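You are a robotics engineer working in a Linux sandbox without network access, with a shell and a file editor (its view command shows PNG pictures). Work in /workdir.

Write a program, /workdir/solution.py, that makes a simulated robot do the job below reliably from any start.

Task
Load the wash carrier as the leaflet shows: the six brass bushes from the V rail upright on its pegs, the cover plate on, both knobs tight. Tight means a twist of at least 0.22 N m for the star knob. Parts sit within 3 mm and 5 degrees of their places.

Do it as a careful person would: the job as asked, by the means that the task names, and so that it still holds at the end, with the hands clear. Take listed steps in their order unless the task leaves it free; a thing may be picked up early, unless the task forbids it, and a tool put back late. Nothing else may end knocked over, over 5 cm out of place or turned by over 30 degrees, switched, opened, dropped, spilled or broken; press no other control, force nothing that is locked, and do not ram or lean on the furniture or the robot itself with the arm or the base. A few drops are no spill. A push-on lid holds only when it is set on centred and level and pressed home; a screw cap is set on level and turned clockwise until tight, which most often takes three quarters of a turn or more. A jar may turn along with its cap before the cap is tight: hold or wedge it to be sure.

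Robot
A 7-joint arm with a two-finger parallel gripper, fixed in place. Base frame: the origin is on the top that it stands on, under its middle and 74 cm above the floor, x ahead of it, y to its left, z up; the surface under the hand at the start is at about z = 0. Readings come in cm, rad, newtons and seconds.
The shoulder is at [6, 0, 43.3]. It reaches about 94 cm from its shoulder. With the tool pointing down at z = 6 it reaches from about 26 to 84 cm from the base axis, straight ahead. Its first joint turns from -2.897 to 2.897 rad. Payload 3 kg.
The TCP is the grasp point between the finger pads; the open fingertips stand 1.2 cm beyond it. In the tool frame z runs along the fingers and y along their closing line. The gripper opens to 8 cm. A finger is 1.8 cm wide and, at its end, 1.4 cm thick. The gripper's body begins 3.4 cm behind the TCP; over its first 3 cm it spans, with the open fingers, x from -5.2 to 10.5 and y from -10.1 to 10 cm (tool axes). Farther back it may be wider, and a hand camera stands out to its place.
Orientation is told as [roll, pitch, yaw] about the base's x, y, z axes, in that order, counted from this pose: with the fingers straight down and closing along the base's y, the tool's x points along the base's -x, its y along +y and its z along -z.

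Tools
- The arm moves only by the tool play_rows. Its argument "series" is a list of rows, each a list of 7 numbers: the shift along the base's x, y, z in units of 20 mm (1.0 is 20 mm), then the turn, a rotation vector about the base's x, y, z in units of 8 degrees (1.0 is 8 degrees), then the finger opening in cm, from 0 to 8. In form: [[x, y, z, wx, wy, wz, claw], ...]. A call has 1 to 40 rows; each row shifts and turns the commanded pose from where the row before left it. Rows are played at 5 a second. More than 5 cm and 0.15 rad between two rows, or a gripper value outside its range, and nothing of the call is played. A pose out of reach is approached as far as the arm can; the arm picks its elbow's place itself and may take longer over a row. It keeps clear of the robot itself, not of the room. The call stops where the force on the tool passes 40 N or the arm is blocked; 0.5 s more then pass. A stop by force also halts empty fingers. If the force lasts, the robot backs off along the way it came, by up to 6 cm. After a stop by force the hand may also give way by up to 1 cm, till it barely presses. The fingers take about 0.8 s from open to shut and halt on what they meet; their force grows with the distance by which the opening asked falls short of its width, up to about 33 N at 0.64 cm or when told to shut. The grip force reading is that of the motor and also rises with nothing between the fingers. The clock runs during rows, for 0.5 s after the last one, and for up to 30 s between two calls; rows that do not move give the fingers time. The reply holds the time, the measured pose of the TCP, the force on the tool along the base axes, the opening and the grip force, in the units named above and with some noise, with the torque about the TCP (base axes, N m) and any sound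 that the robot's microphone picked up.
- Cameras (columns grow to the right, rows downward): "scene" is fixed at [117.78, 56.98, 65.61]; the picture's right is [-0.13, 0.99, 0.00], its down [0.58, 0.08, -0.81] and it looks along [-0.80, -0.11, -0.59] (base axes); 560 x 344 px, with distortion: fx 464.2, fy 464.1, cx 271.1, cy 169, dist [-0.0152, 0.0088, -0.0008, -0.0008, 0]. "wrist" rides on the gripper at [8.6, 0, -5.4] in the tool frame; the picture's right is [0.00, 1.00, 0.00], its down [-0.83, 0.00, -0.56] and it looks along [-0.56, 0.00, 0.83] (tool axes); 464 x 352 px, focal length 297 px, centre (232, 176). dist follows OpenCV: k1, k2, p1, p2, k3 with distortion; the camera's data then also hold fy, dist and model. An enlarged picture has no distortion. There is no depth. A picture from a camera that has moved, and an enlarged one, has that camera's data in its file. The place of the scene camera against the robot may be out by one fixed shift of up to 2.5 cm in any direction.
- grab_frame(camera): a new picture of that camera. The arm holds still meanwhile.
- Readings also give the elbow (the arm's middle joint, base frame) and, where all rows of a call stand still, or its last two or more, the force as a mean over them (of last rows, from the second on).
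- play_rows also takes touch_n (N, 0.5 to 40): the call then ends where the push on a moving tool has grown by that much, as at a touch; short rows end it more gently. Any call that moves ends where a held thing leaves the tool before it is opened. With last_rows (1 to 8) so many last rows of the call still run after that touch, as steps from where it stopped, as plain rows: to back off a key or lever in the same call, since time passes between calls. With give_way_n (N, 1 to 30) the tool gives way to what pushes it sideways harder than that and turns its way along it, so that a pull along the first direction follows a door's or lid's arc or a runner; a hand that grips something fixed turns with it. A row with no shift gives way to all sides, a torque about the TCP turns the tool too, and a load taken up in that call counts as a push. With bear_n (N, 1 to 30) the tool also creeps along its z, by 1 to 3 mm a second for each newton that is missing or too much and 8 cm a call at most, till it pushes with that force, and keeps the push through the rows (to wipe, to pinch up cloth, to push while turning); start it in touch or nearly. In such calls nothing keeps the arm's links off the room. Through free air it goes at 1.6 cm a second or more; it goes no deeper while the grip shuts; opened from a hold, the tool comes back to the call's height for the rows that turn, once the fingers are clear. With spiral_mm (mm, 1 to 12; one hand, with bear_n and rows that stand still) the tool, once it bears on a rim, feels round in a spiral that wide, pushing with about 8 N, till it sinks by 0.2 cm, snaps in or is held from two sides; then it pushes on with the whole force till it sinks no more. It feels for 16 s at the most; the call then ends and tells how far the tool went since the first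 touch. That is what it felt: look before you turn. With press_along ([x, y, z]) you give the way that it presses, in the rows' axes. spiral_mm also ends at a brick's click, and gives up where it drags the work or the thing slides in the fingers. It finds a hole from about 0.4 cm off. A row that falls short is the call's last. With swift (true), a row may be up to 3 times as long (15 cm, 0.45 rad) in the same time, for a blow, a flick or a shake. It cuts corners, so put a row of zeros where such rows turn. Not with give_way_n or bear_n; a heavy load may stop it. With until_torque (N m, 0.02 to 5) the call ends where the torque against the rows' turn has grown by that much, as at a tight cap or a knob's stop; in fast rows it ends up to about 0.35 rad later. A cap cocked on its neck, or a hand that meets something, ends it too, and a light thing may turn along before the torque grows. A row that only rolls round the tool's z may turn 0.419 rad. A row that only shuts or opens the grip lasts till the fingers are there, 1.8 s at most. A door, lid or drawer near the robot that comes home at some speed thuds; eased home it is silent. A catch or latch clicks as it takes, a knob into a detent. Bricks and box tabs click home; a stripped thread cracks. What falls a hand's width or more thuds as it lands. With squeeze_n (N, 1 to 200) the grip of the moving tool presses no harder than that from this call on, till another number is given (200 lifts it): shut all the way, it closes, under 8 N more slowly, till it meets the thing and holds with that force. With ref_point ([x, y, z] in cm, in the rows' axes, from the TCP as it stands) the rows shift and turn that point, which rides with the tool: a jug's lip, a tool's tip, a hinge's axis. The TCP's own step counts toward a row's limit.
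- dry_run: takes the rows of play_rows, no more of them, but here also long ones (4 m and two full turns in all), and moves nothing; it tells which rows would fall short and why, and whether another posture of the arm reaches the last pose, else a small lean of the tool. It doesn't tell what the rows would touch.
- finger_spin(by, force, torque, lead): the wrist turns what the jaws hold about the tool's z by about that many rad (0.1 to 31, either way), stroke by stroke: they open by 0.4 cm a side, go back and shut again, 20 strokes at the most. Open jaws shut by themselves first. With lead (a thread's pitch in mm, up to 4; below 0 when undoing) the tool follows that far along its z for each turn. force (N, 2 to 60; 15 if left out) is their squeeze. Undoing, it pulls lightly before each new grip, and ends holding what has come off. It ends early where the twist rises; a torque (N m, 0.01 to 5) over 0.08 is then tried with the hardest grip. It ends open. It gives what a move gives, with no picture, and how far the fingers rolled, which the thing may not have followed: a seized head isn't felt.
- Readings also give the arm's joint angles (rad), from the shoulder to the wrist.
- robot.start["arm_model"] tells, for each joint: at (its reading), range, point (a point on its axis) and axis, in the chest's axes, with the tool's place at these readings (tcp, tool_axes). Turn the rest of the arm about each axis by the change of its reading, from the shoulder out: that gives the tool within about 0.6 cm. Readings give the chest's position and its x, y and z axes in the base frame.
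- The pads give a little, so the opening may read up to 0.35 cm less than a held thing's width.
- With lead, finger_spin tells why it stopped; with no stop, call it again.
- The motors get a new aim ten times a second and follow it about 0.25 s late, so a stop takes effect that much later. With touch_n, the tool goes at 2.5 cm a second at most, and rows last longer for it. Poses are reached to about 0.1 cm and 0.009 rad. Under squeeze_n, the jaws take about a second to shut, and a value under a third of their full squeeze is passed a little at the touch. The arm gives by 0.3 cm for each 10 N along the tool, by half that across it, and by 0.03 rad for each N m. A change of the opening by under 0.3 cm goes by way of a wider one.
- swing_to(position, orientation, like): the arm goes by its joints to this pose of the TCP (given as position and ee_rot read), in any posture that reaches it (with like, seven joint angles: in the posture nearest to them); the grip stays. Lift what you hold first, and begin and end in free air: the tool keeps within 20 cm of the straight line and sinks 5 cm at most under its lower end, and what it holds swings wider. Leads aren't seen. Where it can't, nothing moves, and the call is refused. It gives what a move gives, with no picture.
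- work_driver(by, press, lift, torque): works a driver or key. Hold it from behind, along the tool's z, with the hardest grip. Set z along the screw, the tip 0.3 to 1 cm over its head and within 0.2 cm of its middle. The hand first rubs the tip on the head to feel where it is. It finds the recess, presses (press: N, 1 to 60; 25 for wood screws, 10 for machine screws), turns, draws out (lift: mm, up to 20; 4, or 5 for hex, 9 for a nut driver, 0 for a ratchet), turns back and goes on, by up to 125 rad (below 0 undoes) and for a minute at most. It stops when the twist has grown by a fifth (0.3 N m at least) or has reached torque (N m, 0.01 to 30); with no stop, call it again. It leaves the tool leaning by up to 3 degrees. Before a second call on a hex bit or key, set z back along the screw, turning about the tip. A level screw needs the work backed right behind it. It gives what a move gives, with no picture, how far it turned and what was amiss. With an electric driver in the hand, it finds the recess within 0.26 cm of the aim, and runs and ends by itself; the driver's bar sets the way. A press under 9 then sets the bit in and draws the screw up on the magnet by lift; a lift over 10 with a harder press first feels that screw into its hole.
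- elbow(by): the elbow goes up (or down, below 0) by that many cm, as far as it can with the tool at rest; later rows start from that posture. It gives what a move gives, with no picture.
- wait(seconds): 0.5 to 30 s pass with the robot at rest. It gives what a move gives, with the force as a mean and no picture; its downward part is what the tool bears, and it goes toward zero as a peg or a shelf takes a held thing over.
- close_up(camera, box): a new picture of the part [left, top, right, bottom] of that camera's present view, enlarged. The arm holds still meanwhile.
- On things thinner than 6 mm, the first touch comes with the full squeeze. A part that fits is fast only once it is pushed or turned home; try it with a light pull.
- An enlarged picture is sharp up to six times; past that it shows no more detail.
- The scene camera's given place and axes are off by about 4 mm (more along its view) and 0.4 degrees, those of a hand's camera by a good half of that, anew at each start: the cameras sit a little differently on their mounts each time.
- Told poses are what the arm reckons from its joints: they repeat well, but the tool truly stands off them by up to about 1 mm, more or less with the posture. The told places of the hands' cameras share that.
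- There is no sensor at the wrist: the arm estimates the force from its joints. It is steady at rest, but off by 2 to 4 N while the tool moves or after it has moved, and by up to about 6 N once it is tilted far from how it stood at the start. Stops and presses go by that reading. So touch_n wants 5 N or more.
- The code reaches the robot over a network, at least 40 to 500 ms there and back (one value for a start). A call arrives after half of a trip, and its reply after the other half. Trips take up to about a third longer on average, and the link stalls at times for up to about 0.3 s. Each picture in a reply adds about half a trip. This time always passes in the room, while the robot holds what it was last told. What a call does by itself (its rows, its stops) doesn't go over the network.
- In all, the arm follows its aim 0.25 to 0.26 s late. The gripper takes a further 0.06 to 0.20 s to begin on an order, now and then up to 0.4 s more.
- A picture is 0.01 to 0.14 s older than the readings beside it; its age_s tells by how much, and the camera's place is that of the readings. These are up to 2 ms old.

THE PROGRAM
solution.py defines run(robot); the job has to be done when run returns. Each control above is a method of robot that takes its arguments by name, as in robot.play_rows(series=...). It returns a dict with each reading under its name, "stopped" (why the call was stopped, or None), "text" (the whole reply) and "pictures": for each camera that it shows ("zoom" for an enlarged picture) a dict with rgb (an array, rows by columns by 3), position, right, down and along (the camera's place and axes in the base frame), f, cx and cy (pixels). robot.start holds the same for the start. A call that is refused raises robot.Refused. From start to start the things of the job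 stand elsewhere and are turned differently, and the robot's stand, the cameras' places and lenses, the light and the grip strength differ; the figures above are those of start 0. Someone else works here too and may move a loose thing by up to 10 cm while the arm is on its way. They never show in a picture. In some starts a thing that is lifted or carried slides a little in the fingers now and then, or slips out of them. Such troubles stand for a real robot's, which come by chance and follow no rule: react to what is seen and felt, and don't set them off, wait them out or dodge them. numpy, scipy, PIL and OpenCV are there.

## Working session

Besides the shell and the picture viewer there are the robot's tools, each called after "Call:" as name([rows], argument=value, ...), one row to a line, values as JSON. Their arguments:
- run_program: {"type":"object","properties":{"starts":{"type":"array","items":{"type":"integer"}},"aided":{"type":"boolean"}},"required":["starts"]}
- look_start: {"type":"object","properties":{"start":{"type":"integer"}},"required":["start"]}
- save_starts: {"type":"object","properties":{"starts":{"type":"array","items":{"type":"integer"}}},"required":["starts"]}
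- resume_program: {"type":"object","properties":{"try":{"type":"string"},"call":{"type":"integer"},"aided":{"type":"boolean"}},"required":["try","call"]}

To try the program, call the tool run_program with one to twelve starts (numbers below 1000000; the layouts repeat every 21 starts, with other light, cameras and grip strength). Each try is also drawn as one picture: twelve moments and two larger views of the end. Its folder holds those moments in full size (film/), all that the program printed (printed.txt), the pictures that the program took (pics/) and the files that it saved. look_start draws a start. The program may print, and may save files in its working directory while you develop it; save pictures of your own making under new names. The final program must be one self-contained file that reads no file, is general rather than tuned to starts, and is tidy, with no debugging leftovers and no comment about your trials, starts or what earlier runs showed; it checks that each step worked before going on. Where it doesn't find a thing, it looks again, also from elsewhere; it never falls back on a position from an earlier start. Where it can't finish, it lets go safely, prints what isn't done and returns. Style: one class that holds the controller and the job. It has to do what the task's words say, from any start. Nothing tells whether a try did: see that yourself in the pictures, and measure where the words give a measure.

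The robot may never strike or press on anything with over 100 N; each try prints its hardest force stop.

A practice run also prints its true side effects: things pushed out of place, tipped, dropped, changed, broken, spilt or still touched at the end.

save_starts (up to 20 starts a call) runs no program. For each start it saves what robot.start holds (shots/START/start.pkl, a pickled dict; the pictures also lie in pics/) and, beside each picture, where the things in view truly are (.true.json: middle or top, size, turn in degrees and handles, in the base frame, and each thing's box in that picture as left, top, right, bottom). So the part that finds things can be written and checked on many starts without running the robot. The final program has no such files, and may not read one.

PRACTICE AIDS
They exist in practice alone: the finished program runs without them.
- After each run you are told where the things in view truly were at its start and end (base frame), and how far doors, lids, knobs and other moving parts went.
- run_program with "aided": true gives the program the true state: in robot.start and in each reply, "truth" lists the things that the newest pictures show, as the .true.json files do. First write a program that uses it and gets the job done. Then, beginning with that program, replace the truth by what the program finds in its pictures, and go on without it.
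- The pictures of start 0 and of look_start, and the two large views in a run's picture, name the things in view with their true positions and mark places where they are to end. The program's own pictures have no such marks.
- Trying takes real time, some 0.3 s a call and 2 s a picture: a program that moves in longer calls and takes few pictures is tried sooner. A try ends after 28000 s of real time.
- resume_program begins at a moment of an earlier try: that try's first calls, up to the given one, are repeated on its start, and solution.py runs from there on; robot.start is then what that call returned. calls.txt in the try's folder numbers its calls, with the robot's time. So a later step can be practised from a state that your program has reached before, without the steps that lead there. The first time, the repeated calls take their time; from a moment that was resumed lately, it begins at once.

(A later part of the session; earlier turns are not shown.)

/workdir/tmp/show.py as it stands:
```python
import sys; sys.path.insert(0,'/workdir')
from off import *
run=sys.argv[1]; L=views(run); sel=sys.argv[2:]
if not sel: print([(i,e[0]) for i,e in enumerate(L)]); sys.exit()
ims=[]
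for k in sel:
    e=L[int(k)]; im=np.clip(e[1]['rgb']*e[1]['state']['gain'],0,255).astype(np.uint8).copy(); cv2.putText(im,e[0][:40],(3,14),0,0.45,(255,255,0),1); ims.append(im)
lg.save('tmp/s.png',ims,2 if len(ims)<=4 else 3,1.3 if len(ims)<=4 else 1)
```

Call:
run_program(starts=[0,1,2,3,4,5,6,7,8,9,11,12], aided=true)

```text
start 0: the program ran to its end; ended at 272 s after 137 calls; force stops 0; side effects: none; picture: runs/030_start0/film.png
truly, at the start (base frame, cm): wash carrier middle [42.3, 37.1, 5.2], turned 31.0 degrees; brass bush middle [9.9, 31.1, 5.9], turned 135.0 degrees; brass bush middle [15.3, 36.5, 5.9], turned 135.0 degrees; brass bush middle [20.6, 41.9, 5.9], turned 135.0 degrees; brass bush middle [26.0, 47.2, 5.9], turned 135.0 degrees; brass bush middle [31.4, 52.6, 5.9], turned 135.0 degrees; brass bush middle [36.8, 58.0, 5.9], turned 135.0 degrees; blue cover plate middle [55.2, 67.1, 2.2], turned 129.0 degrees; star knob middle [27.8, 18.0, 1.1], turned 103.0 degrees; star knob middle [21.0, 23.1, 1.1], turned 85.0 degrees; leaflet middle [6.6, 54.9, 13.3], turned 45.0 degrees
truly, at the end (base frame, cm): wash carrier middle [42.3, 37.1, 5.2], turned 31.0 degrees; brass bush middle [9.9, 31.1, 5.9], turned 135.0 degrees; brass bush middle [20.6, 41.9, 5.9], turned 135.0 degrees; brass bush middle [47.4, 45.3, 4.8], turned -14.0 degrees; brass bush middle [40.0, 40.7, 4.8], turned 166.0 degrees; brass bush middle [32.7, 36.4, 4.8], turned 19.0 degrees; blue cover plate middle [55.2, 67.1, 2.2], turned 129.0 degrees; star knob middle [27.8, 18.0, 1.1], turned 103.0 degrees; star knob middle [21.0, 23.1, 1.1], turned 85.0 degrees; leaflet middle [6.6, 54.9, 13.3], turned 45.0 degrees
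case 0 ('bush', 'take', (1,), 3)
Setback: the bush slipped out of the fingers.
Done: the bushes stand on their pegs, the cover is on and both knobs are tight.

start 1: the program ran to its end; ended at 263 s after 131 calls; force stops 0; side effects: none; picture: runs/030_start1/film.png
truly, at the start (base frame, cm): wash carrier middle [23.4, -43.7, 5.2], turned -48.0 degrees; brass bush middle [24.0, -17.0, 5.9], turned 45.0 degrees; brass bush middle [29.4, -22.3, 5.9], turned 45.0 degrees; brass bush middle [34.8, -27.7, 5.9], turned 45.0 degrees; brass bush middle [40.2, -33.1, 5.9], turned 45.0 degrees; brass bush middle [45.5, -38.5, 5.9], turned 45.0 degrees; brass bush middle [50.9, -43.8, 5.9], turned 45.0 degrees; blue cover plate middle [49.0, -66.7, 2.2], turned -53.0 degrees; star knob middle [27.2, -11.6, 1.1], turned 55.0 degrees; star knob middle [9.6, -21.7, 1.1], turned -121.0 degrees
truly, at the end (base frame, cm): wash carrier middle [23.4, -43.7, 5.2], turned -48.0 degrees; brass bush middle [29.4, -22.3, 5.9], turned 45.0 degrees; brass bush middle [34.8, -27.7, 5.9], turned 45.0 degrees; brass bush middle [32.3, -47.2, 4.8], turned 132.0 degrees; brass bush middle [26.6, -40.9, 4.8], turned 87.0 degrees; brass bush middle [20.9, -34.5, 4.8], turned -123.0 degrees; blue cover plate middle [49.0, -66.7, 2.2], turned -53.0 degrees; star knob middle [27.2, -11.6, 1.1], turned 55.0 degrees; leaflet middle [53.0, -15.6, 13.3], turned -39.0 degrees
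case 1 ('bush', 'take', (1,), 6)
Setback: the bush slipped out of the fingers.
Done: the bushes stand on their pegs, the cover is on and both knobs are tight.

start 2: the program ran to its end; ended at 247 s after 129 calls; force stops 0; side effects: none; picture: runs/030_start2/film.png
truly, at the start (base frame, cm): wash carrier middle [47.4, -12.6, 5.2], turned -1.0 degrees; brass bush middle [29.0, 5.0, 5.9], turned 90.0 degrees; brass bush middle [36.6, 5.0, 5.9], turned 90.0 degrees; brass bush middle [44.2, 5.0, 5.9], turned 90.0 degrees; brass bush middle [51.8, 5.0, 5.9], turned 90.0 degrees; brass bush middle [59.4, 5.0, 5.9], turned 90.0 degrees; brass bush middle [67.0, 5.0, 5.9], turned 90.0 degrees; blue cover plate middle [90.4, 0.0, 2.2], turned -129.0 degrees; star knob middle [27.4, -4.5, 1.1], turned 132.0 degrees
truly, at the end (base frame, cm): wash carrier middle [47.4, -12.6, 5.2], turned -1.0 degrees; brass bush middle [36.6, 5.0, 5.9], turned 90.0 degrees; brass bush middle [44.2, 5.0, 5.9], turned 90.0 degrees; brass bush middle [56.2, -8.5, 4.8], turned -46.0 degrees; brass bush middle [47.6, -8.4, 4.8], turned -136.0 degrees; brass bush middle [39.0, -8.2, 4.8], turned -68.0 degrees; blue cover plate middle [90.4, 0.0, 2.2], turned -129.0 degrees; star knob middle [16.1, -13.1, 1.1], turned -68.0 degrees; leaflet middle [51.3, 31.3, 13.3], turned 2.0 degrees
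case 2 ('bush', 'take', (2,), 3)
Setback: the bush slipped out of the fingers.
Done: the bushes stand on their pegs, the cover is on and both knobs are tight.

start 3: the program ran to its end; ended at 284 s after 134 calls; force stops 0; side effects: none; picture: runs/030_start3/film.png
truly, at the start (base frame, cm): wash carrier middle [47.0, -12.0, 5.2], turned 2.0 degrees; brass bush middle [29.0, 5.0, 5.9], turned 90.0 degrees; brass bush middle [36.6, 5.0, 5.9], turned 90.0 degrees; brass bush middle [44.2, 5.0, 5.9], turned 90.0 degrees; brass bush middle [51.8, 5.0, 5.9], turned 90.0 degrees; brass bush middle [59.4, 5.0, 5.9], turned 90.0 degrees; brass bush middle [67.0, 5.0, 5.9], turned 90.0 degrees; blue cover plate middle [87.9, -15.8, 2.2], turned -178.0 degrees; star knob middle [21.7, -15.2, 1.1], turned 77.0 degrees; star knob middle [22.6, -9.2, 1.1], turned -5.0 degrees
truly, at the end (base frame, cm): wash carrier middle [47.0, -12.0, 5.2], turned 2.0 degrees; brass bush middle [44.2, 5.0, 5.9], turned 90.0 degrees; brass bush middle [55.4, -7.4, 4.8], turned 138.0 degrees; brass bush middle [46.8, -7.8, 4.8], turned 47.0 degrees; brass bush middle [38.3, -8.0, 4.8], turned 92.0 degrees; blue cover plate middle [87.9, -15.8, 2.2], turned -178.0 degrees; star knob middle [21.7, -15.2, 1.1], turned 77.0 degrees; star knob middle [22.6, -9.2, 1.1], turned -5.0 degrees; leaflet middle [48.7, 27.4, 13.3], turned -6.0 degrees
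case 3 ('bush', 'take', (2,), 7)
Setback: the bush slipped out of the fingers.
Done: the bushes stand on their pegs, the cover is on and both knobs are tight.

start 4: the program ran to its end; ended at 266 s after 125 calls; force stops 0; side effects: none; picture: runs/030_start4/film.png
truly, at the start (base frame, cm): wash carrier middle [25.8, -42.7, 5.2], turned -32.0 degrees; brass bush middle [24.0, -17.0, 5.9], turned 45.0 degrees; brass bush middle [29.4, -22.3, 5.9], turned 45.0 degrees; brass bush middle [34.8, -27.7, 5.9], turned 45.0 degrees; brass bush middle [40.2, -33.1, 5.9], turned 45.0 degrees; brass bush middle [45.5, -38.5, 5.9], turned 45.0 degrees; brass bush middle [50.9, -43.8, 5.9], turned 45.0 degrees; blue cover plate middle [55.5, -68.0, 2.2], turned -136.0 degrees; star knob middle [2.8, -23.9, 1.1], turned -74.0 degrees; star knob middle [9.5, -28.6, 1.1], turned 127.0 degrees
truly, at the end (base frame, cm): wash carrier middle [25.8, -42.7, 5.2], turned -32.0 degrees; brass bush middle [34.8, -27.7, 5.9], turned 45.0 degrees; brass bush middle [35.4, -43.6, 4.8], turned 103.0 degrees; brass bush middle [28.2, -39.1, 4.8], turned 13.0 degrees; brass bush middle [20.9, -34.5, 4.8], turned -39.0 degrees; blue cover plate middle [55.5, -68.0, 2.2], turned -136.0 degrees; star knob middle [2.8, -23.9, 1.1], turned -74.0 degrees; star knob middle [9.5, -28.6, 1.1], turned 127.0 degrees; leaflet middle [51.7, -11.4, 13.3], turned -47.0 degrees
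case 4 ('bush', 'held', (1,), 0)
Setback: the bush slipped out of the fingers.
Done: the bushes stand on their pegs, the cover is on and both knobs are tight.

start 5: the program ran to its end; ended at 280 s after 124 calls; force stops 0; side effects: none; picture: runs/030_start5/film.png
truly, at the start (base frame, cm): wash carrier middle [33.9, -39.7, 5.2], turned 136.0 degrees; brass bush middle [31.1, -9.9, 5.9], turned 45.0 degrees; brass bush middle [36.5, -15.3, 5.9], turned 45.0 degrees; brass bush middle [41.9, -20.6, 5.9], turned 45.0 degrees; brass bush middle [47.2, -26.0, 5.9], turned 45.0 degrees; brass bush middle [52.6, -31.4, 5.9], turned 45.0 degrees; brass bush middle [58.0, -36.8, 5.9], turned 45.0 degrees; blue cover plate middle [59.6, -63.7, 2.2], turned 123.0 degrees; star knob middle [24.6, -2.1, 1.1], turned 13.0 degrees; star knob middle [15.4, -16.5, 1.1], turned 79.0 degrees; leaflet middle [58.8, -7.1, 13.3], turned -47.0 degrees
truly, at the end (base frame, cm): wash carrier middle [33.9, -39.7, 5.2], turned 136.0 degrees; brass bush middle [31.1, -9.9, 5.9], turned 45.0 degrees; brass bush middle [36.5, -15.3, 5.9], turned 45.0 degrees; brass bush middle [41.9, -20.6, 5.9], turned 45.0 degrees; brass bush middle [43.1, -42.7, 4.8], turned -89.0 degrees; brass bush middle [36.8, -36.7, 4.8], turned -179.0 degrees; brass bush middle [30.8, -30.7, 4.8], turned -179.0 degrees; blue cover plate middle [59.6, -63.7, 2.2], turned 123.0 degrees; star knob middle [24.6, -2.1, 1.1], turned 13.0 degrees; star knob middle [15.4, -16.5, 1.1], turned 79.0 degrees; leaflet middle [58.8, -7.1, 13.3], turned -47.0 degrees
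case 5 ('bush', 'held', (2,), 0)
Setback: the bush slipped out of the fingers.
Done: the bushes stand on their pegs, the cover is on and both knobs are tight.

start 6: the program ran to its end; ended at 230 s after 104 calls; force stops 0; side effects: none; picture: runs/030_start6/film.png
truly, at the start (base frame, cm): wash carrier middle [55.1, -12.3, 5.2], turned -16.0 degrees; brass bush middle [29.0, 5.0, 5.9], turned 90.0 degrees; brass bush middle [36.6, 5.0, 5.9], turned 90.0 degrees; brass bush middle [44.2, 5.0, 5.9], turned 90.0 degrees; brass bush middle [51.8, 5.0, 5.9], turned 90.0 degrees; brass bush middle [59.4, 5.0, 5.9], turned 90.0 degrees; brass bush middle [67.0, 5.0, 5.9], turned 90.0 degrees; blue cover plate middle [90.0, -7.5, 2.2], turned 1.0 degrees; star knob middle [32.7, -13.6, 1.1], turned -165.0 degrees; star knob middle [29.6, 14.9, 1.1], turned 111.0 degrees
truly, at the end (base frame, cm): wash carrier middle [55.1, -12.3, 5.2], turned -16.0 degrees; brass bush middle [36.6, 5.0, 5.9], turned 90.0 degrees; brass bush middle [44.2, 5.0, 5.9], turned 90.0 degrees; brass bush middle [51.8, 5.0, 5.9], turned 90.0 degrees; brass bush middle [59.4, 5.0, 5.9], turned 90.0 degrees; brass bush middle [67.0, 5.0, 5.9], turned 90.0 degrees; blue cover plate middle [90.0, -7.5, 2.2], turned 1.0 degrees; star knob middle [32.7, -13.7, 1.1], turned -165.0 degrees; star knob middle [41.8, -8.5, 10.6], turned 78.0 degrees; leaflet middle [50.7, 31.1, 13.3], turned 1.0 degrees
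case 6 ('knob', 'take', (1, 2), 3)
Setback: the knob slipped out of the fingers.
Setback: the knob could not be gripped.
Setback: the knob slipped out of the fingers.
Done: the bushes stand on their pegs, the cover is on and both knobs are tight.

start 7: the program ran to its end; ended at 208 s after 91 calls; force stops 0; side effects: none; picture: runs/030_start7/film.png
truly, at the start (base frame, cm): wash carrier middle [48.1, -3.4, 5.2], turned 1.0 degrees; brass bush middle [29.0, 15.0, 5.9], turned 90.0 degrees; brass bush middle [36.6, 15.0, 5.9], turned 90.0 degrees; brass bush middle [44.2, 15.0, 5.9], turned 90.0 degrees; brass bush middle [51.8, 15.0, 5.9], turned 90.0 degrees; brass bush middle [59.4, 15.0, 5.9], turned 90.0 degrees; brass bush middle [67.0, 15.0, 5.9], turned 90.0 degrees; blue cover plate middle [91.2, 5.4, 2.2], turned -128.0 degrees; star knob middle [25.8, 5.1, 1.1], turned 165.0 degrees; star knob middle [27.5, -6.4, 1.1], turned 154.0 degrees; leaflet middle [49.7, 35.7, 13.3], turned -11.0 degrees
truly, at the end (base frame, cm): wash carrier middle [48.0, -3.4, 5.2], turned 1.0 degrees; brass bush middle [29.0, 15.0, 5.9], turned 90.0 degrees; brass bush middle [36.6, 15.0, 5.9], turned 90.0 degrees; brass bush middle [44.2, 15.0, 5.9], turned 90.0 degrees; brass bush middle [51.8, 15.0, 5.9], turned 90.0 degrees; brass bush middle [59.4, 15.0, 5.9], turned 90.0 degrees; brass bush middle [67.0, 15.0, 5.9], turned 90.0 degrees; blue cover plate middle [91.2, 5.4, 2.2], turned -128.0 degrees; star knob middle [25.8, 5.1, 1.1], turned 165.0 degrees; star knob middle [34.2, -3.7, 10.6], turned -130.0 degrees; leaflet middle [49.7, 35.7, 13.3], turned -11.0 degrees
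case 7 ('knob', 'take', (1, 2), 5)
Setback: the knob slipped out of the fingers.
Setback: the knob slipped out of the fingers.
Done: the bushes stand on their pegs, the cover is on and both knobs are tight.

start 8: the program ran to its end; ended at 179 s after 85 calls; force stops 0; side effects: none; picture: runs/030_start8/film.png
truly, at the start (base frame, cm): wash carrier middle [21.2, -49.1, 5.2], turned -50.0 degrees; brass bush middle [20.5, -20.5, 5.9], turned 45.0 degrees; brass bush middle [25.9, -25.9, 5.9], turned 45.0 degrees; brass bush middle [31.3, -31.3, 5.9], turned 45.0 degrees; brass bush middle [36.6, -36.6, 5.9], turned 45.0 degrees; brass bush middle [42.0, -42.0, 5.9], turned 45.0 degrees; brass bush middle [47.4, -47.4, 5.9], turned 45.0 degrees; blue cover plate middle [45.1, -73.8, 2.2], turned -49.0 degrees; star knob middle [5.2, -32.9, 1.1], turned 40.0 degrees; star knob middle [-2.5, -23.1, 1.1], turned 162.0 degrees; leaflet middle [47.9, -21.9, 13.3], turned -45.0 degrees
truly, at the end (base frame, cm): wash carrier middle [21.2, -49.1, 5.2], turned -50.0 degrees; brass bush middle [20.5, -20.5, 5.9], turned 45.0 degrees; brass bush middle [25.9, -25.9, 5.9], turned 45.0 degrees; brass bush middle [31.3, -31.3, 5.9], turned 45.0 degrees; brass bush middle [47.4, -47.4, 5.9], turned 45.0 degrees; blue cover plate middle [45.1, -73.8, 2.2], turned -49.0 degrees; star knob middle [5.2, -32.9, 1.1], turned 40.0 degrees; star knob middle [12.3, -38.5, 10.6], turned -171.0 degrees; leaflet middle [47.9, -21.9, 13.3], turned -45.0 degrees
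case 8 ('knob', 'take', (1, 2), 7)
Setback: the knob slipped out of the fingers.
Setback: the knob slipped out of the fingers.
Done: the bushes stand on their pegs, the cover is on and both knobs are tight.

start 9: the program ran to its end; ended at 243 s after 102 calls; force stops 0; side effects: none; picture: runs/030_start9/film.png
truly, at the start (base frame, cm): wash carrier middle [27.3, -41.2, 5.2], turned -43.0 degrees; brass bush middle [27.6, -13.4, 5.9], turned 45.0 degrees; brass bush middle [33.0, -18.8, 5.9], turned 45.0 degrees; brass bush middle [38.3, -24.2, 5.9], turned 45.0 degrees; brass bush middle [43.7, -29.6, 5.9], turned 45.0 degrees; brass bush middle [49.1, -34.9, 5.9], turned 45.0 degrees; brass bush middle [54.4, -40.3, 5.9], turned 45.0 degrees; blue cover plate middle [54.9, -67.8, 2.2], turned 138.0 degrees; star knob middle [9.0, -28.9, 1.1], turned -171.0 degrees; star knob middle [30.8, -2.1, 1.1], turned -98.0 degrees; leaflet middle [55.7, -18.9, 13.3], turned -45.0 degrees
truly, at the end (base frame, cm): wash carrier middle [27.3, -41.2, 5.2], turned -43.0 degrees; brass bush middle [27.6, -13.4, 5.9], turned 45.0 degrees; brass bush middle [33.0, -18.8, 5.9], turned 45.0 degrees; brass bush middle [38.3, -24.2, 5.9], turned 45.0 degrees; brass bush middle [43.7, -29.6, 5.9], turned 45.0 degrees; brass bush middle [54.4, -40.3, 5.9], turned 45.0 degrees; blue cover plate middle [54.9, -67.8, 2.2], turned 138.0 degrees; star knob middle [17.2, -31.9, 10.6], turned -163.0 degrees; star knob middle [30.8, -2.1, 1.1], turned -98.0 degrees; leaflet middle [55.7, -18.9, 13.3], turned -45.0 degrees
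case 9 ('knob', 'take', (1, 2), 10)
Setback: the knob slipped out of the fingers.
Setback: the next knob is out of reach.
Setback: the knob slipped out of the fingers.
Done: the bushes stand on their pegs, the cover is on and both knobs are tight.

start 11: the program ran to its end; ended at 236 s after 130 calls; force stops 0; side effects: none; picture: runs/030_start11/film.png
truly, at the start (base frame, cm): wash carrier middle [29.3, -40.0, 5.2], turned -45.0 degrees; brass bush middle [27.6, -13.4, 5.9], turned 45.0 degrees; brass bush middle [33.0, -18.8, 5.9], turned 45.0 degrees; brass bush middle [38.3, -24.2, 5.9], turned 45.0 degrees; brass bush middle [43.7, -29.6, 5.9], turned 45.0 degrees; brass bush middle [49.1, -34.9, 5.9], turned 45.0 degrees; brass bush middle [54.4, -40.3, 5.9], turned 45.0 degrees; blue cover plate middle [65.2, -59.8, 2.2], turned -120.0 degrees; star knob middle [16.1, -18.9, 1.1], turned 20.0 degrees; star knob middle [10.3, -28.2, 1.1], turned -95.0 degrees
truly, at the end (base frame, cm): wash carrier middle [29.3, -40.0, 5.2], turned -45.0 degrees; brass bush middle [33.0, -18.8, 5.9], turned 45.0 degrees; brass bush middle [38.3, -24.2, 5.9], turned 45.0 degrees; brass bush middle [38.4, -43.1, 4.8], turned -91.0 degrees; brass bush middle [32.3, -37.1, 4.8], turned -113.0 degrees; brass bush middle [26.3, -30.9, 4.8], turned 0.0 degrees; blue cover plate middle [65.2, -59.8, 2.2], turned -120.0 degrees; star knob middle [16.1, -18.9, 1.1], turned 20.0 degrees; star knob middle [10.3, -28.2, 1.1], turned -95.0 degrees; leaflet middle [58.6, -7.7, 13.3], turned -44.0 degrees
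case 11 ('bush', 'take', (3,), 4)
Setback: the bush slipped out of the fingers.
Done: the bushes stand on their pegs, the cover is on and both knobs are tight.

start 12: the program ran to its end; ended at 290 s after 124 calls; force stops 0; side effects: none; picture: runs/030_start12/film.png
truly, at the start (base frame, cm): wash carrier middle [51.1, -15.1, 5.2], turned -5.0 degrees; brass bush middle [29.0, 5.0, 5.9], turned 90.0 degrees; brass bush middle [36.6, 5.0, 5.9], turned 90.0 degrees; brass bush middle [44.2, 5.0, 5.9], turned 90.0 degrees; brass bush middle [51.8, 5.0, 5.9], turned 90.0 degrees; brass bush middle [59.4, 5.0, 5.9], turned 90.0 degrees; brass bush middle [67.0, 5.0, 5.9], turned 90.0 degrees; blue cover plate middle [87.2, -6.6, 2.2], turned 104.0 degrees; star knob middle [25.6, -9.2, 1.1], turned -151.0 degrees; star knob middle [17.9, -5.6, 1.1], turned 4.0 degrees; leaflet middle [52.5, 23.5, 13.3], turned -3.0 degrees
truly, at the end (base frame, cm): wash carrier middle [51.1, -15.1, 5.2], turned -5.0 degrees; brass bush middle [29.0, 5.0, 5.9], turned 90.0 degrees; brass bush middle [36.6, 5.0, 5.9], turned 90.0 degrees; brass bush middle [44.2, 5.0, 5.9], turned 90.0 degrees; brass bush middle [51.8, 5.0, 5.9], turned 90.0 degrees; brass bush middle [59.4, 5.0, 5.9], turned 90.0 degrees; brass bush middle [67.0, 5.0, 5.9], turned 90.0 degrees; blue cover plate middle [87.2, -6.6, 2.2], turned 104.0 degrees; star knob middle [27.1, -10.1, 1.1], turned -140.0 degrees; star knob middle [17.9, -5.6, 1.1], turned 4.0 degrees; leaflet middle [52.5, 23.5, 13.3], turned -3.0 degrees
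case 12 ('knob', 'take', (1, 2, 3, 4), 6)
Setback: the knob slipped out of the fingers.
Setback: the knob slipped out of the fingers.
Setback: the knob slipped out of the fingers.
Setback: the knob slipped out of the fingers.
Setback: the knob slipped out of the fingers.
Not done: 6 bushes to load, the cover to put on, 2 knobs to put on, the knobs to tighten.
```

```bash
cd /workdir; echo '### 12'; grep -v '^  *fit\|best ' runs/030_start12/log.txt | cut -c1-200 | tail -22; for s in 6 9; do echo "### $s"; grep -B14 -A1 'SETBACK' runs/030_start$s/log.txt | cut -c1-200; done
```

```text
### 12
104 245s play_ grip<release  p [25.6, -9.24, 10.76] r [-0.34 30.08 52.02] f [-1.0, -1.6, 0.2] gap 1.49 0.1 
105 248s play_ let_go<method {'touch_n': 20} p [25.61, -9.23, 15.82] r [-0.34 30.08 52.02] f [0.0, -2.5, 0.4] gap 1.49 0.1 
== 105 survey ()
106 248s play_ survey<method  p [25.67, -9.32, 15.9] r [-0.34 30.08 52.02] f [0.0, -1.9, 0.1] gap 1.49 0.0 
    plans look_from 12 9 0.0s cost 0.4 room 11.1 [ 0.46 -0.77  0.02  2.61 -0.41  1.54 -1.03]
107 250s swing look_from<survey  p [33.92, 5.26, 49.2] r [ 0.11 27.39 89.78] f [0.9, -1.6, 0.8] gap 1.49 0.0 
    plans look_from 12 10 0.1s cost 0.5 room 25.0 [ 0.21  0.55 -0.02  1.16 -0.46  1.53 -1.32]
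109 254s swing look_from<survey  p [75.97, 4.86, 49.22] r [ 0.   27.27 89.78] f [-1.4, -1.1, 0.1] gap 1.49 0.0 
== 110 put_knob_on (0,)
    plans look_from 32 22 0.1s cost 0.8 room 7.9 [-0.28  0.07 -0.03  2.83 -0.21  0.71 -0.12]
111 259s swing look_from<locate_knob  p [30.56, -9.46, 16.71] r [-0.11 27.1   0.11] f [1.2, -0.9, 0.7] gap 1.49 0.0 
114 262s play_ grip<open_to  p [30.58, -9.46, 16.7] r [-0.11 27.16  0.11] f [0.9, -0.7, 0.2] gap 5.64 0.1 
    plans knob_plans 1000 195 6.0s cost 2.8 room 1.2 [-1.49  0.25  0.86  2.83 -0.32  0.58 -2.79]
115 272s swing pick_knob<put_knob_on  p [40.55, -17.24, 27.43] r [26.93  2.18 71.68] f [-1.1, -0.6, -0.5] gap 5.64 0.1 
116 274s swing pick_knob<put_knob_on  p [29.8, -12.49, 14.15] r [ -0.11 -22.98 143.12] f [1.3, -0.9, 0.0] gap 5.64 0.0 
118 278s play_ pick_knob<put_knob_on {'touch_n': 20} p [27.04, -10.34, 5.9] r [  0.   -22.98 142.9 ] f [0.4, -0.6, 1.6] gap 5.64 0.1 
120 281s play_ pick_knob<put_knob_on {'touch_n': 13.0} p [25.55, -9.25, 1.84] r [ -0.11 -22.98 142.95] f [1.3, -1.2, 1.0] gap 5.64 0.1 
121 282s play_ grip<take  p [25.55, -9.25, 1.84] r [ -0.11 -22.98 142.95] f [1.1, -1.2, 1.3] gap 3.37 29.2 
122 285s play_ pick_knob<put_knob_on  p [27.82, -10.94, 8.2] r [ -0.11 -22.98 142.95] f [0.1, -2.0, -0.3] gap 0.0 22.5 stopped in row 10: the held thing left the tool; the commanded pose is now the me
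== 122 let_go ()
123 286s play_ grip<release  p [27.82, -10.94, 8.19] r [ -0.11 -22.98 142.95] f [0.0, -1.9, -0.3] gap 1.49 0.1 
124 290s play_ let_go<method {'touch_n': 20} p [27.82, -10.96, 18.17] r [ -0.11 -22.98 142.95] f [0.4, -1.9, -1.7] gap 1.49 0.1 
### 6
    best find_rim 0.07
== 47 put_knob_on (0,)
    plans look_from 32 28 0.1s cost 0.5 room 3.5 [ 0.61  0.19  0.02  2.62 -0.11  0.81 -0.07]
48 112s swing look_from<locate_knob  p [33.05, 18.55, 16.67] r [ 0.   27.27 44.92] f [-1.7, 1.0, -0.1] gap 1.5 0.1 
    fit recognise_knob 1.00 [29.59 14.88  0.04] 51.13 by [-0.06  0.03  0.04]
    fit recognise_knob 0.84 [29.79 15.12  0.2 ] -128.85 by [-0.55 -1.11 -0.5 ]
    fit recognise_knob 0.31 [29.28 16.6   1.12] 2.42 by [ 0.01 -0.15 -0.68]
    fit recognise_knob 0.66 [29.59 14.88  3.05] 171.13 by [-0.06  0.03  0.85]
51 116s play_ grip<open_to  p [33.09, 18.57, 16.67] r [ 0.   27.27 44.98] f [-1.8, 0.8, -0.1] gap 5.56 0.1 
    plans knob_plans 716 60 4.4s cost 1.5 room 1.6 [ 0.46  0.24  0.2   2.67 -0.34  0.64 -0.09]
52 122s swing pick_knob<put_knob_on  p [32.19, 19.52, 14.17] r [ 0.   22.98 61.13] f [-1.2, -0.9, 1.3] gap 5.56 0.0 
54 127s play_ pick_knob<put_knob_on {'touch_n': 20} p [30.36, 16.35, 5.9] r [ 0.   23.09 61.19] f [-2.4, 0.0, 0.2] gap 5.56 0.0 
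    fit recognise_knob 0.00 [30.59 14.45  0.  ] 51.13 by [0. 0. 0.]
56 130s play_ pick_knob<put_knob_on  p [32.1, 19.53, 14.25] r [ 0.   22.98 61.19] f [-2.2, -0.5, -0.7] gap 5.56 0.1 
    SETBACK the knob could not be gripped
== 56 let_go ()
### 9
    best find_rim 0.05
    best find_rim 0.07
    best find_rim 0.03
    best find_rim 0.02
== 46 put_knob_on (0,)
    plans look_from 32 15 0.1s cost 1.6 room 3.6 [-0.42  0.    0.03  2.94  0.88  0.58  0.34]
47 104s swing look_from<locate_knob  p [63.07, -25.61, 53.44] r [-12.26 -39.59  -0.23] f [4.4, -0.4, -0.6] gap 1.5 0.1 
48 106s swing look_from<locate_knob  p [30.98, -7.07, 16.61] r [ -0.11  27.62 -90.18] f [1.3, -0.7, -0.4] gap 1.5 0.1 
    fit recognise_knob 0.99 [30.84 -2.12 -0.02] 22.22 by [-0.01  0.03 -0.02]
    fit recognise_knob 0.83 [31.3  -2.23  0.31] -157.13 by [-1.03  0.35 -0.4 ]
    fit recognise_knob 0.14 [31.53 -1.95  1.77] -133.96 by [-0.07  0.03 -0.03]
    fit recognise_knob 0.68 [30.84 -2.12  2.96] -157.78 by [-0.    0.03  0.76]
51 110s play_ grip<open_to  p [31.03, -7.1, 16.62] r [ -0.11  27.5  -90.07] f [1.1, -0.8, -1.5] gap 5.62 0.1 
    plans knob_plans 672 161 4.2s cost 3.8 room 1.2 [ 0.29  0.13  0.02  2.95 -1.37  0.54 -0.12]
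    SETBACK the next knob is out of reach
== 51 let_go ()
```

```bash
cd /workdir && python3 tmp/show.py 030_start6 | tr ')' '\n' | grep 'knob' | head -8; grep -A30 'SETBACK' runs/030_start9/log.txt | grep -v ' fit\|best' | cut -c1-200;  grep -A40 'SETBACK' runs/030_start6/log.txt | grep 'fit rec\|knob' | head -12 | cut -c1-200
```

```text
, (12, '27 look_from<locate_knob'
, (13, '28 close_up<locate_knob'
, (14, '34 close_up<pick_knob'
, (17, '49 look_from<locate_knob'
, (18, '50 close_up<locate_knob'
, (19, '55 close_up<pick_knob'
, (22, '65 look_from<locate_knob'
, (23, '66 close_up<locate_knob'
    SETBACK the next knob is out of reach
== 51 let_go ()
52 131s play_ grip<release  p [31.03, -7.1, 16.62] r [ -0.11  27.5  -90.07] f [0.6, -1.4, -0.5] gap 7.12 0.0 
53 136s play_ let_go<method {'touch_n': 20} p [31.04, -7.04, 26.67] r [ -0.11  27.5  -90.07] f [1.2, 0.1, -2.9] gap 7.12 0.1 
== 53 survey ()
54 138s play_ survey<method  p [31.04, -7.02, 36.68] r [ -0.11  27.5  -90.07] f [2.4, 0.5, -1.8] gap 7.12 0.1 
    plans look_from 12 9 0.1s cost 1.1 room 12.7 [-0.25 -0.71 -0.05  2.57 -0.45  1.53 -1.  ]
55 141s swing look_from<survey  p [31.07, -16.79, 49.17] r [-0.11 27.39 45.09] f [-3.7, -2.7, -2.6] gap 7.12 0.1 
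    plans look_from 12 10 0.1s cost 0.5 room 25.0 [-0.56  0.64 -0.02  1.02 -0.46  1.58 -1.35]
57 145s swing look_from<survey  p [60.78, -46.45, 49.18] r [-0.17 27.27 44.92] f [-1.7, -0.9, -1.3] gap 7.12 0.1 
== 58 put_knob_on (0,)
    plans look_from 32 30 0.2s cost 0.6 room 5.2 [-1.23  0.18 -0.05  2.64 -0.31  0.77 -0.23]
59 153s swing look_from<locate_knob  p [12.62, -32.56, 16.68] r [  0.29  27.22 -44.92] f [0.1, -1.1, -1.3] gap 7.12 0.0 
62 159s play_ grip<open_to  p [12.63, -32.57, 16.66] r [  0.29  27.27 -44.81] f [0.0, -1.1, -1.2] gap 5.62 0.1 
    plans knob_plans 1000 120 6.5s cost 1.8 room 2.2 [-0.8   0.3  -0.35  2.84  1.37  0.1  -2.66]
63 168s swing pick_knob<put_knob_on  p [26.01, -59.54, 54.0] r [-36.1  -24.18 -11.  ] f [0.3, -0.2, -1.7] gap 5.62 0.1 
64 171s swing pick_knob<put_knob_on  p [8.91, -28.86, 12.47] r [-0.23  0.11  9.22] f [-0.1, -1.9, -1.4] gap 5.62 0.0 
    SETBACK the knob could not be gripped
== 63 put_knob_on (0,)
64 150s swing look_from<locate_knob  p [39.07, 18.52, 16.66] r [-0.11 27.1  45.09] f [-0.8, -0.2, -0.5] gap 7.07 0.1 
    fit recognise_knob 1.00 [35.64 15.03  0.03] 51.63 by [-0.01  0.03  0.03]
    fit recognise_knob 0.74 [35.84 15.7   0.61] -66.39 by [-0.24 -0.78 -0.1 ]
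    fit recognise_knob 0.33 [34.66 16.87  1.83] 16.61 by [-0.09 -0.05  0.03]
    fit recognise_knob 0.61 [35.64 15.03  3.03] 171.64 by [-0.01  0.03  0.83]
    plans knob_plans 440 60 2.7s cost 1.4 room 1.2 [ 0.53  0.23  0.13  2.71 -0.94  0.52 -0.39]
68 159s swing pick_knob<put_knob_on  p [33.72, 19.94, 14.21] r [ -0.11  22.98 111.78] f [-2.0, 0.0, 0.0] gap 5.56 0.1 
70 163s play_ pick_knob<put_knob_on {'touch_n': 20} p [34.96, 16.6, 5.85] r [ -0.11  22.92 111.61] f [-3.5, 0.0, 0.7] gap 5.56 0.1 
    fit recognise_knob 0.95 [35.69 15.03  0.14] 51.67 by [ 0.05 -0.    0.14]
72 166s play_ pick_knob<put_knob_on {'touch_n': 13.0} p [35.74, 15.13, 1.85] r [  0.4   23.09 111.67] f [-3.6, 0.1, -0.5] gap 5.56 0.0 
```

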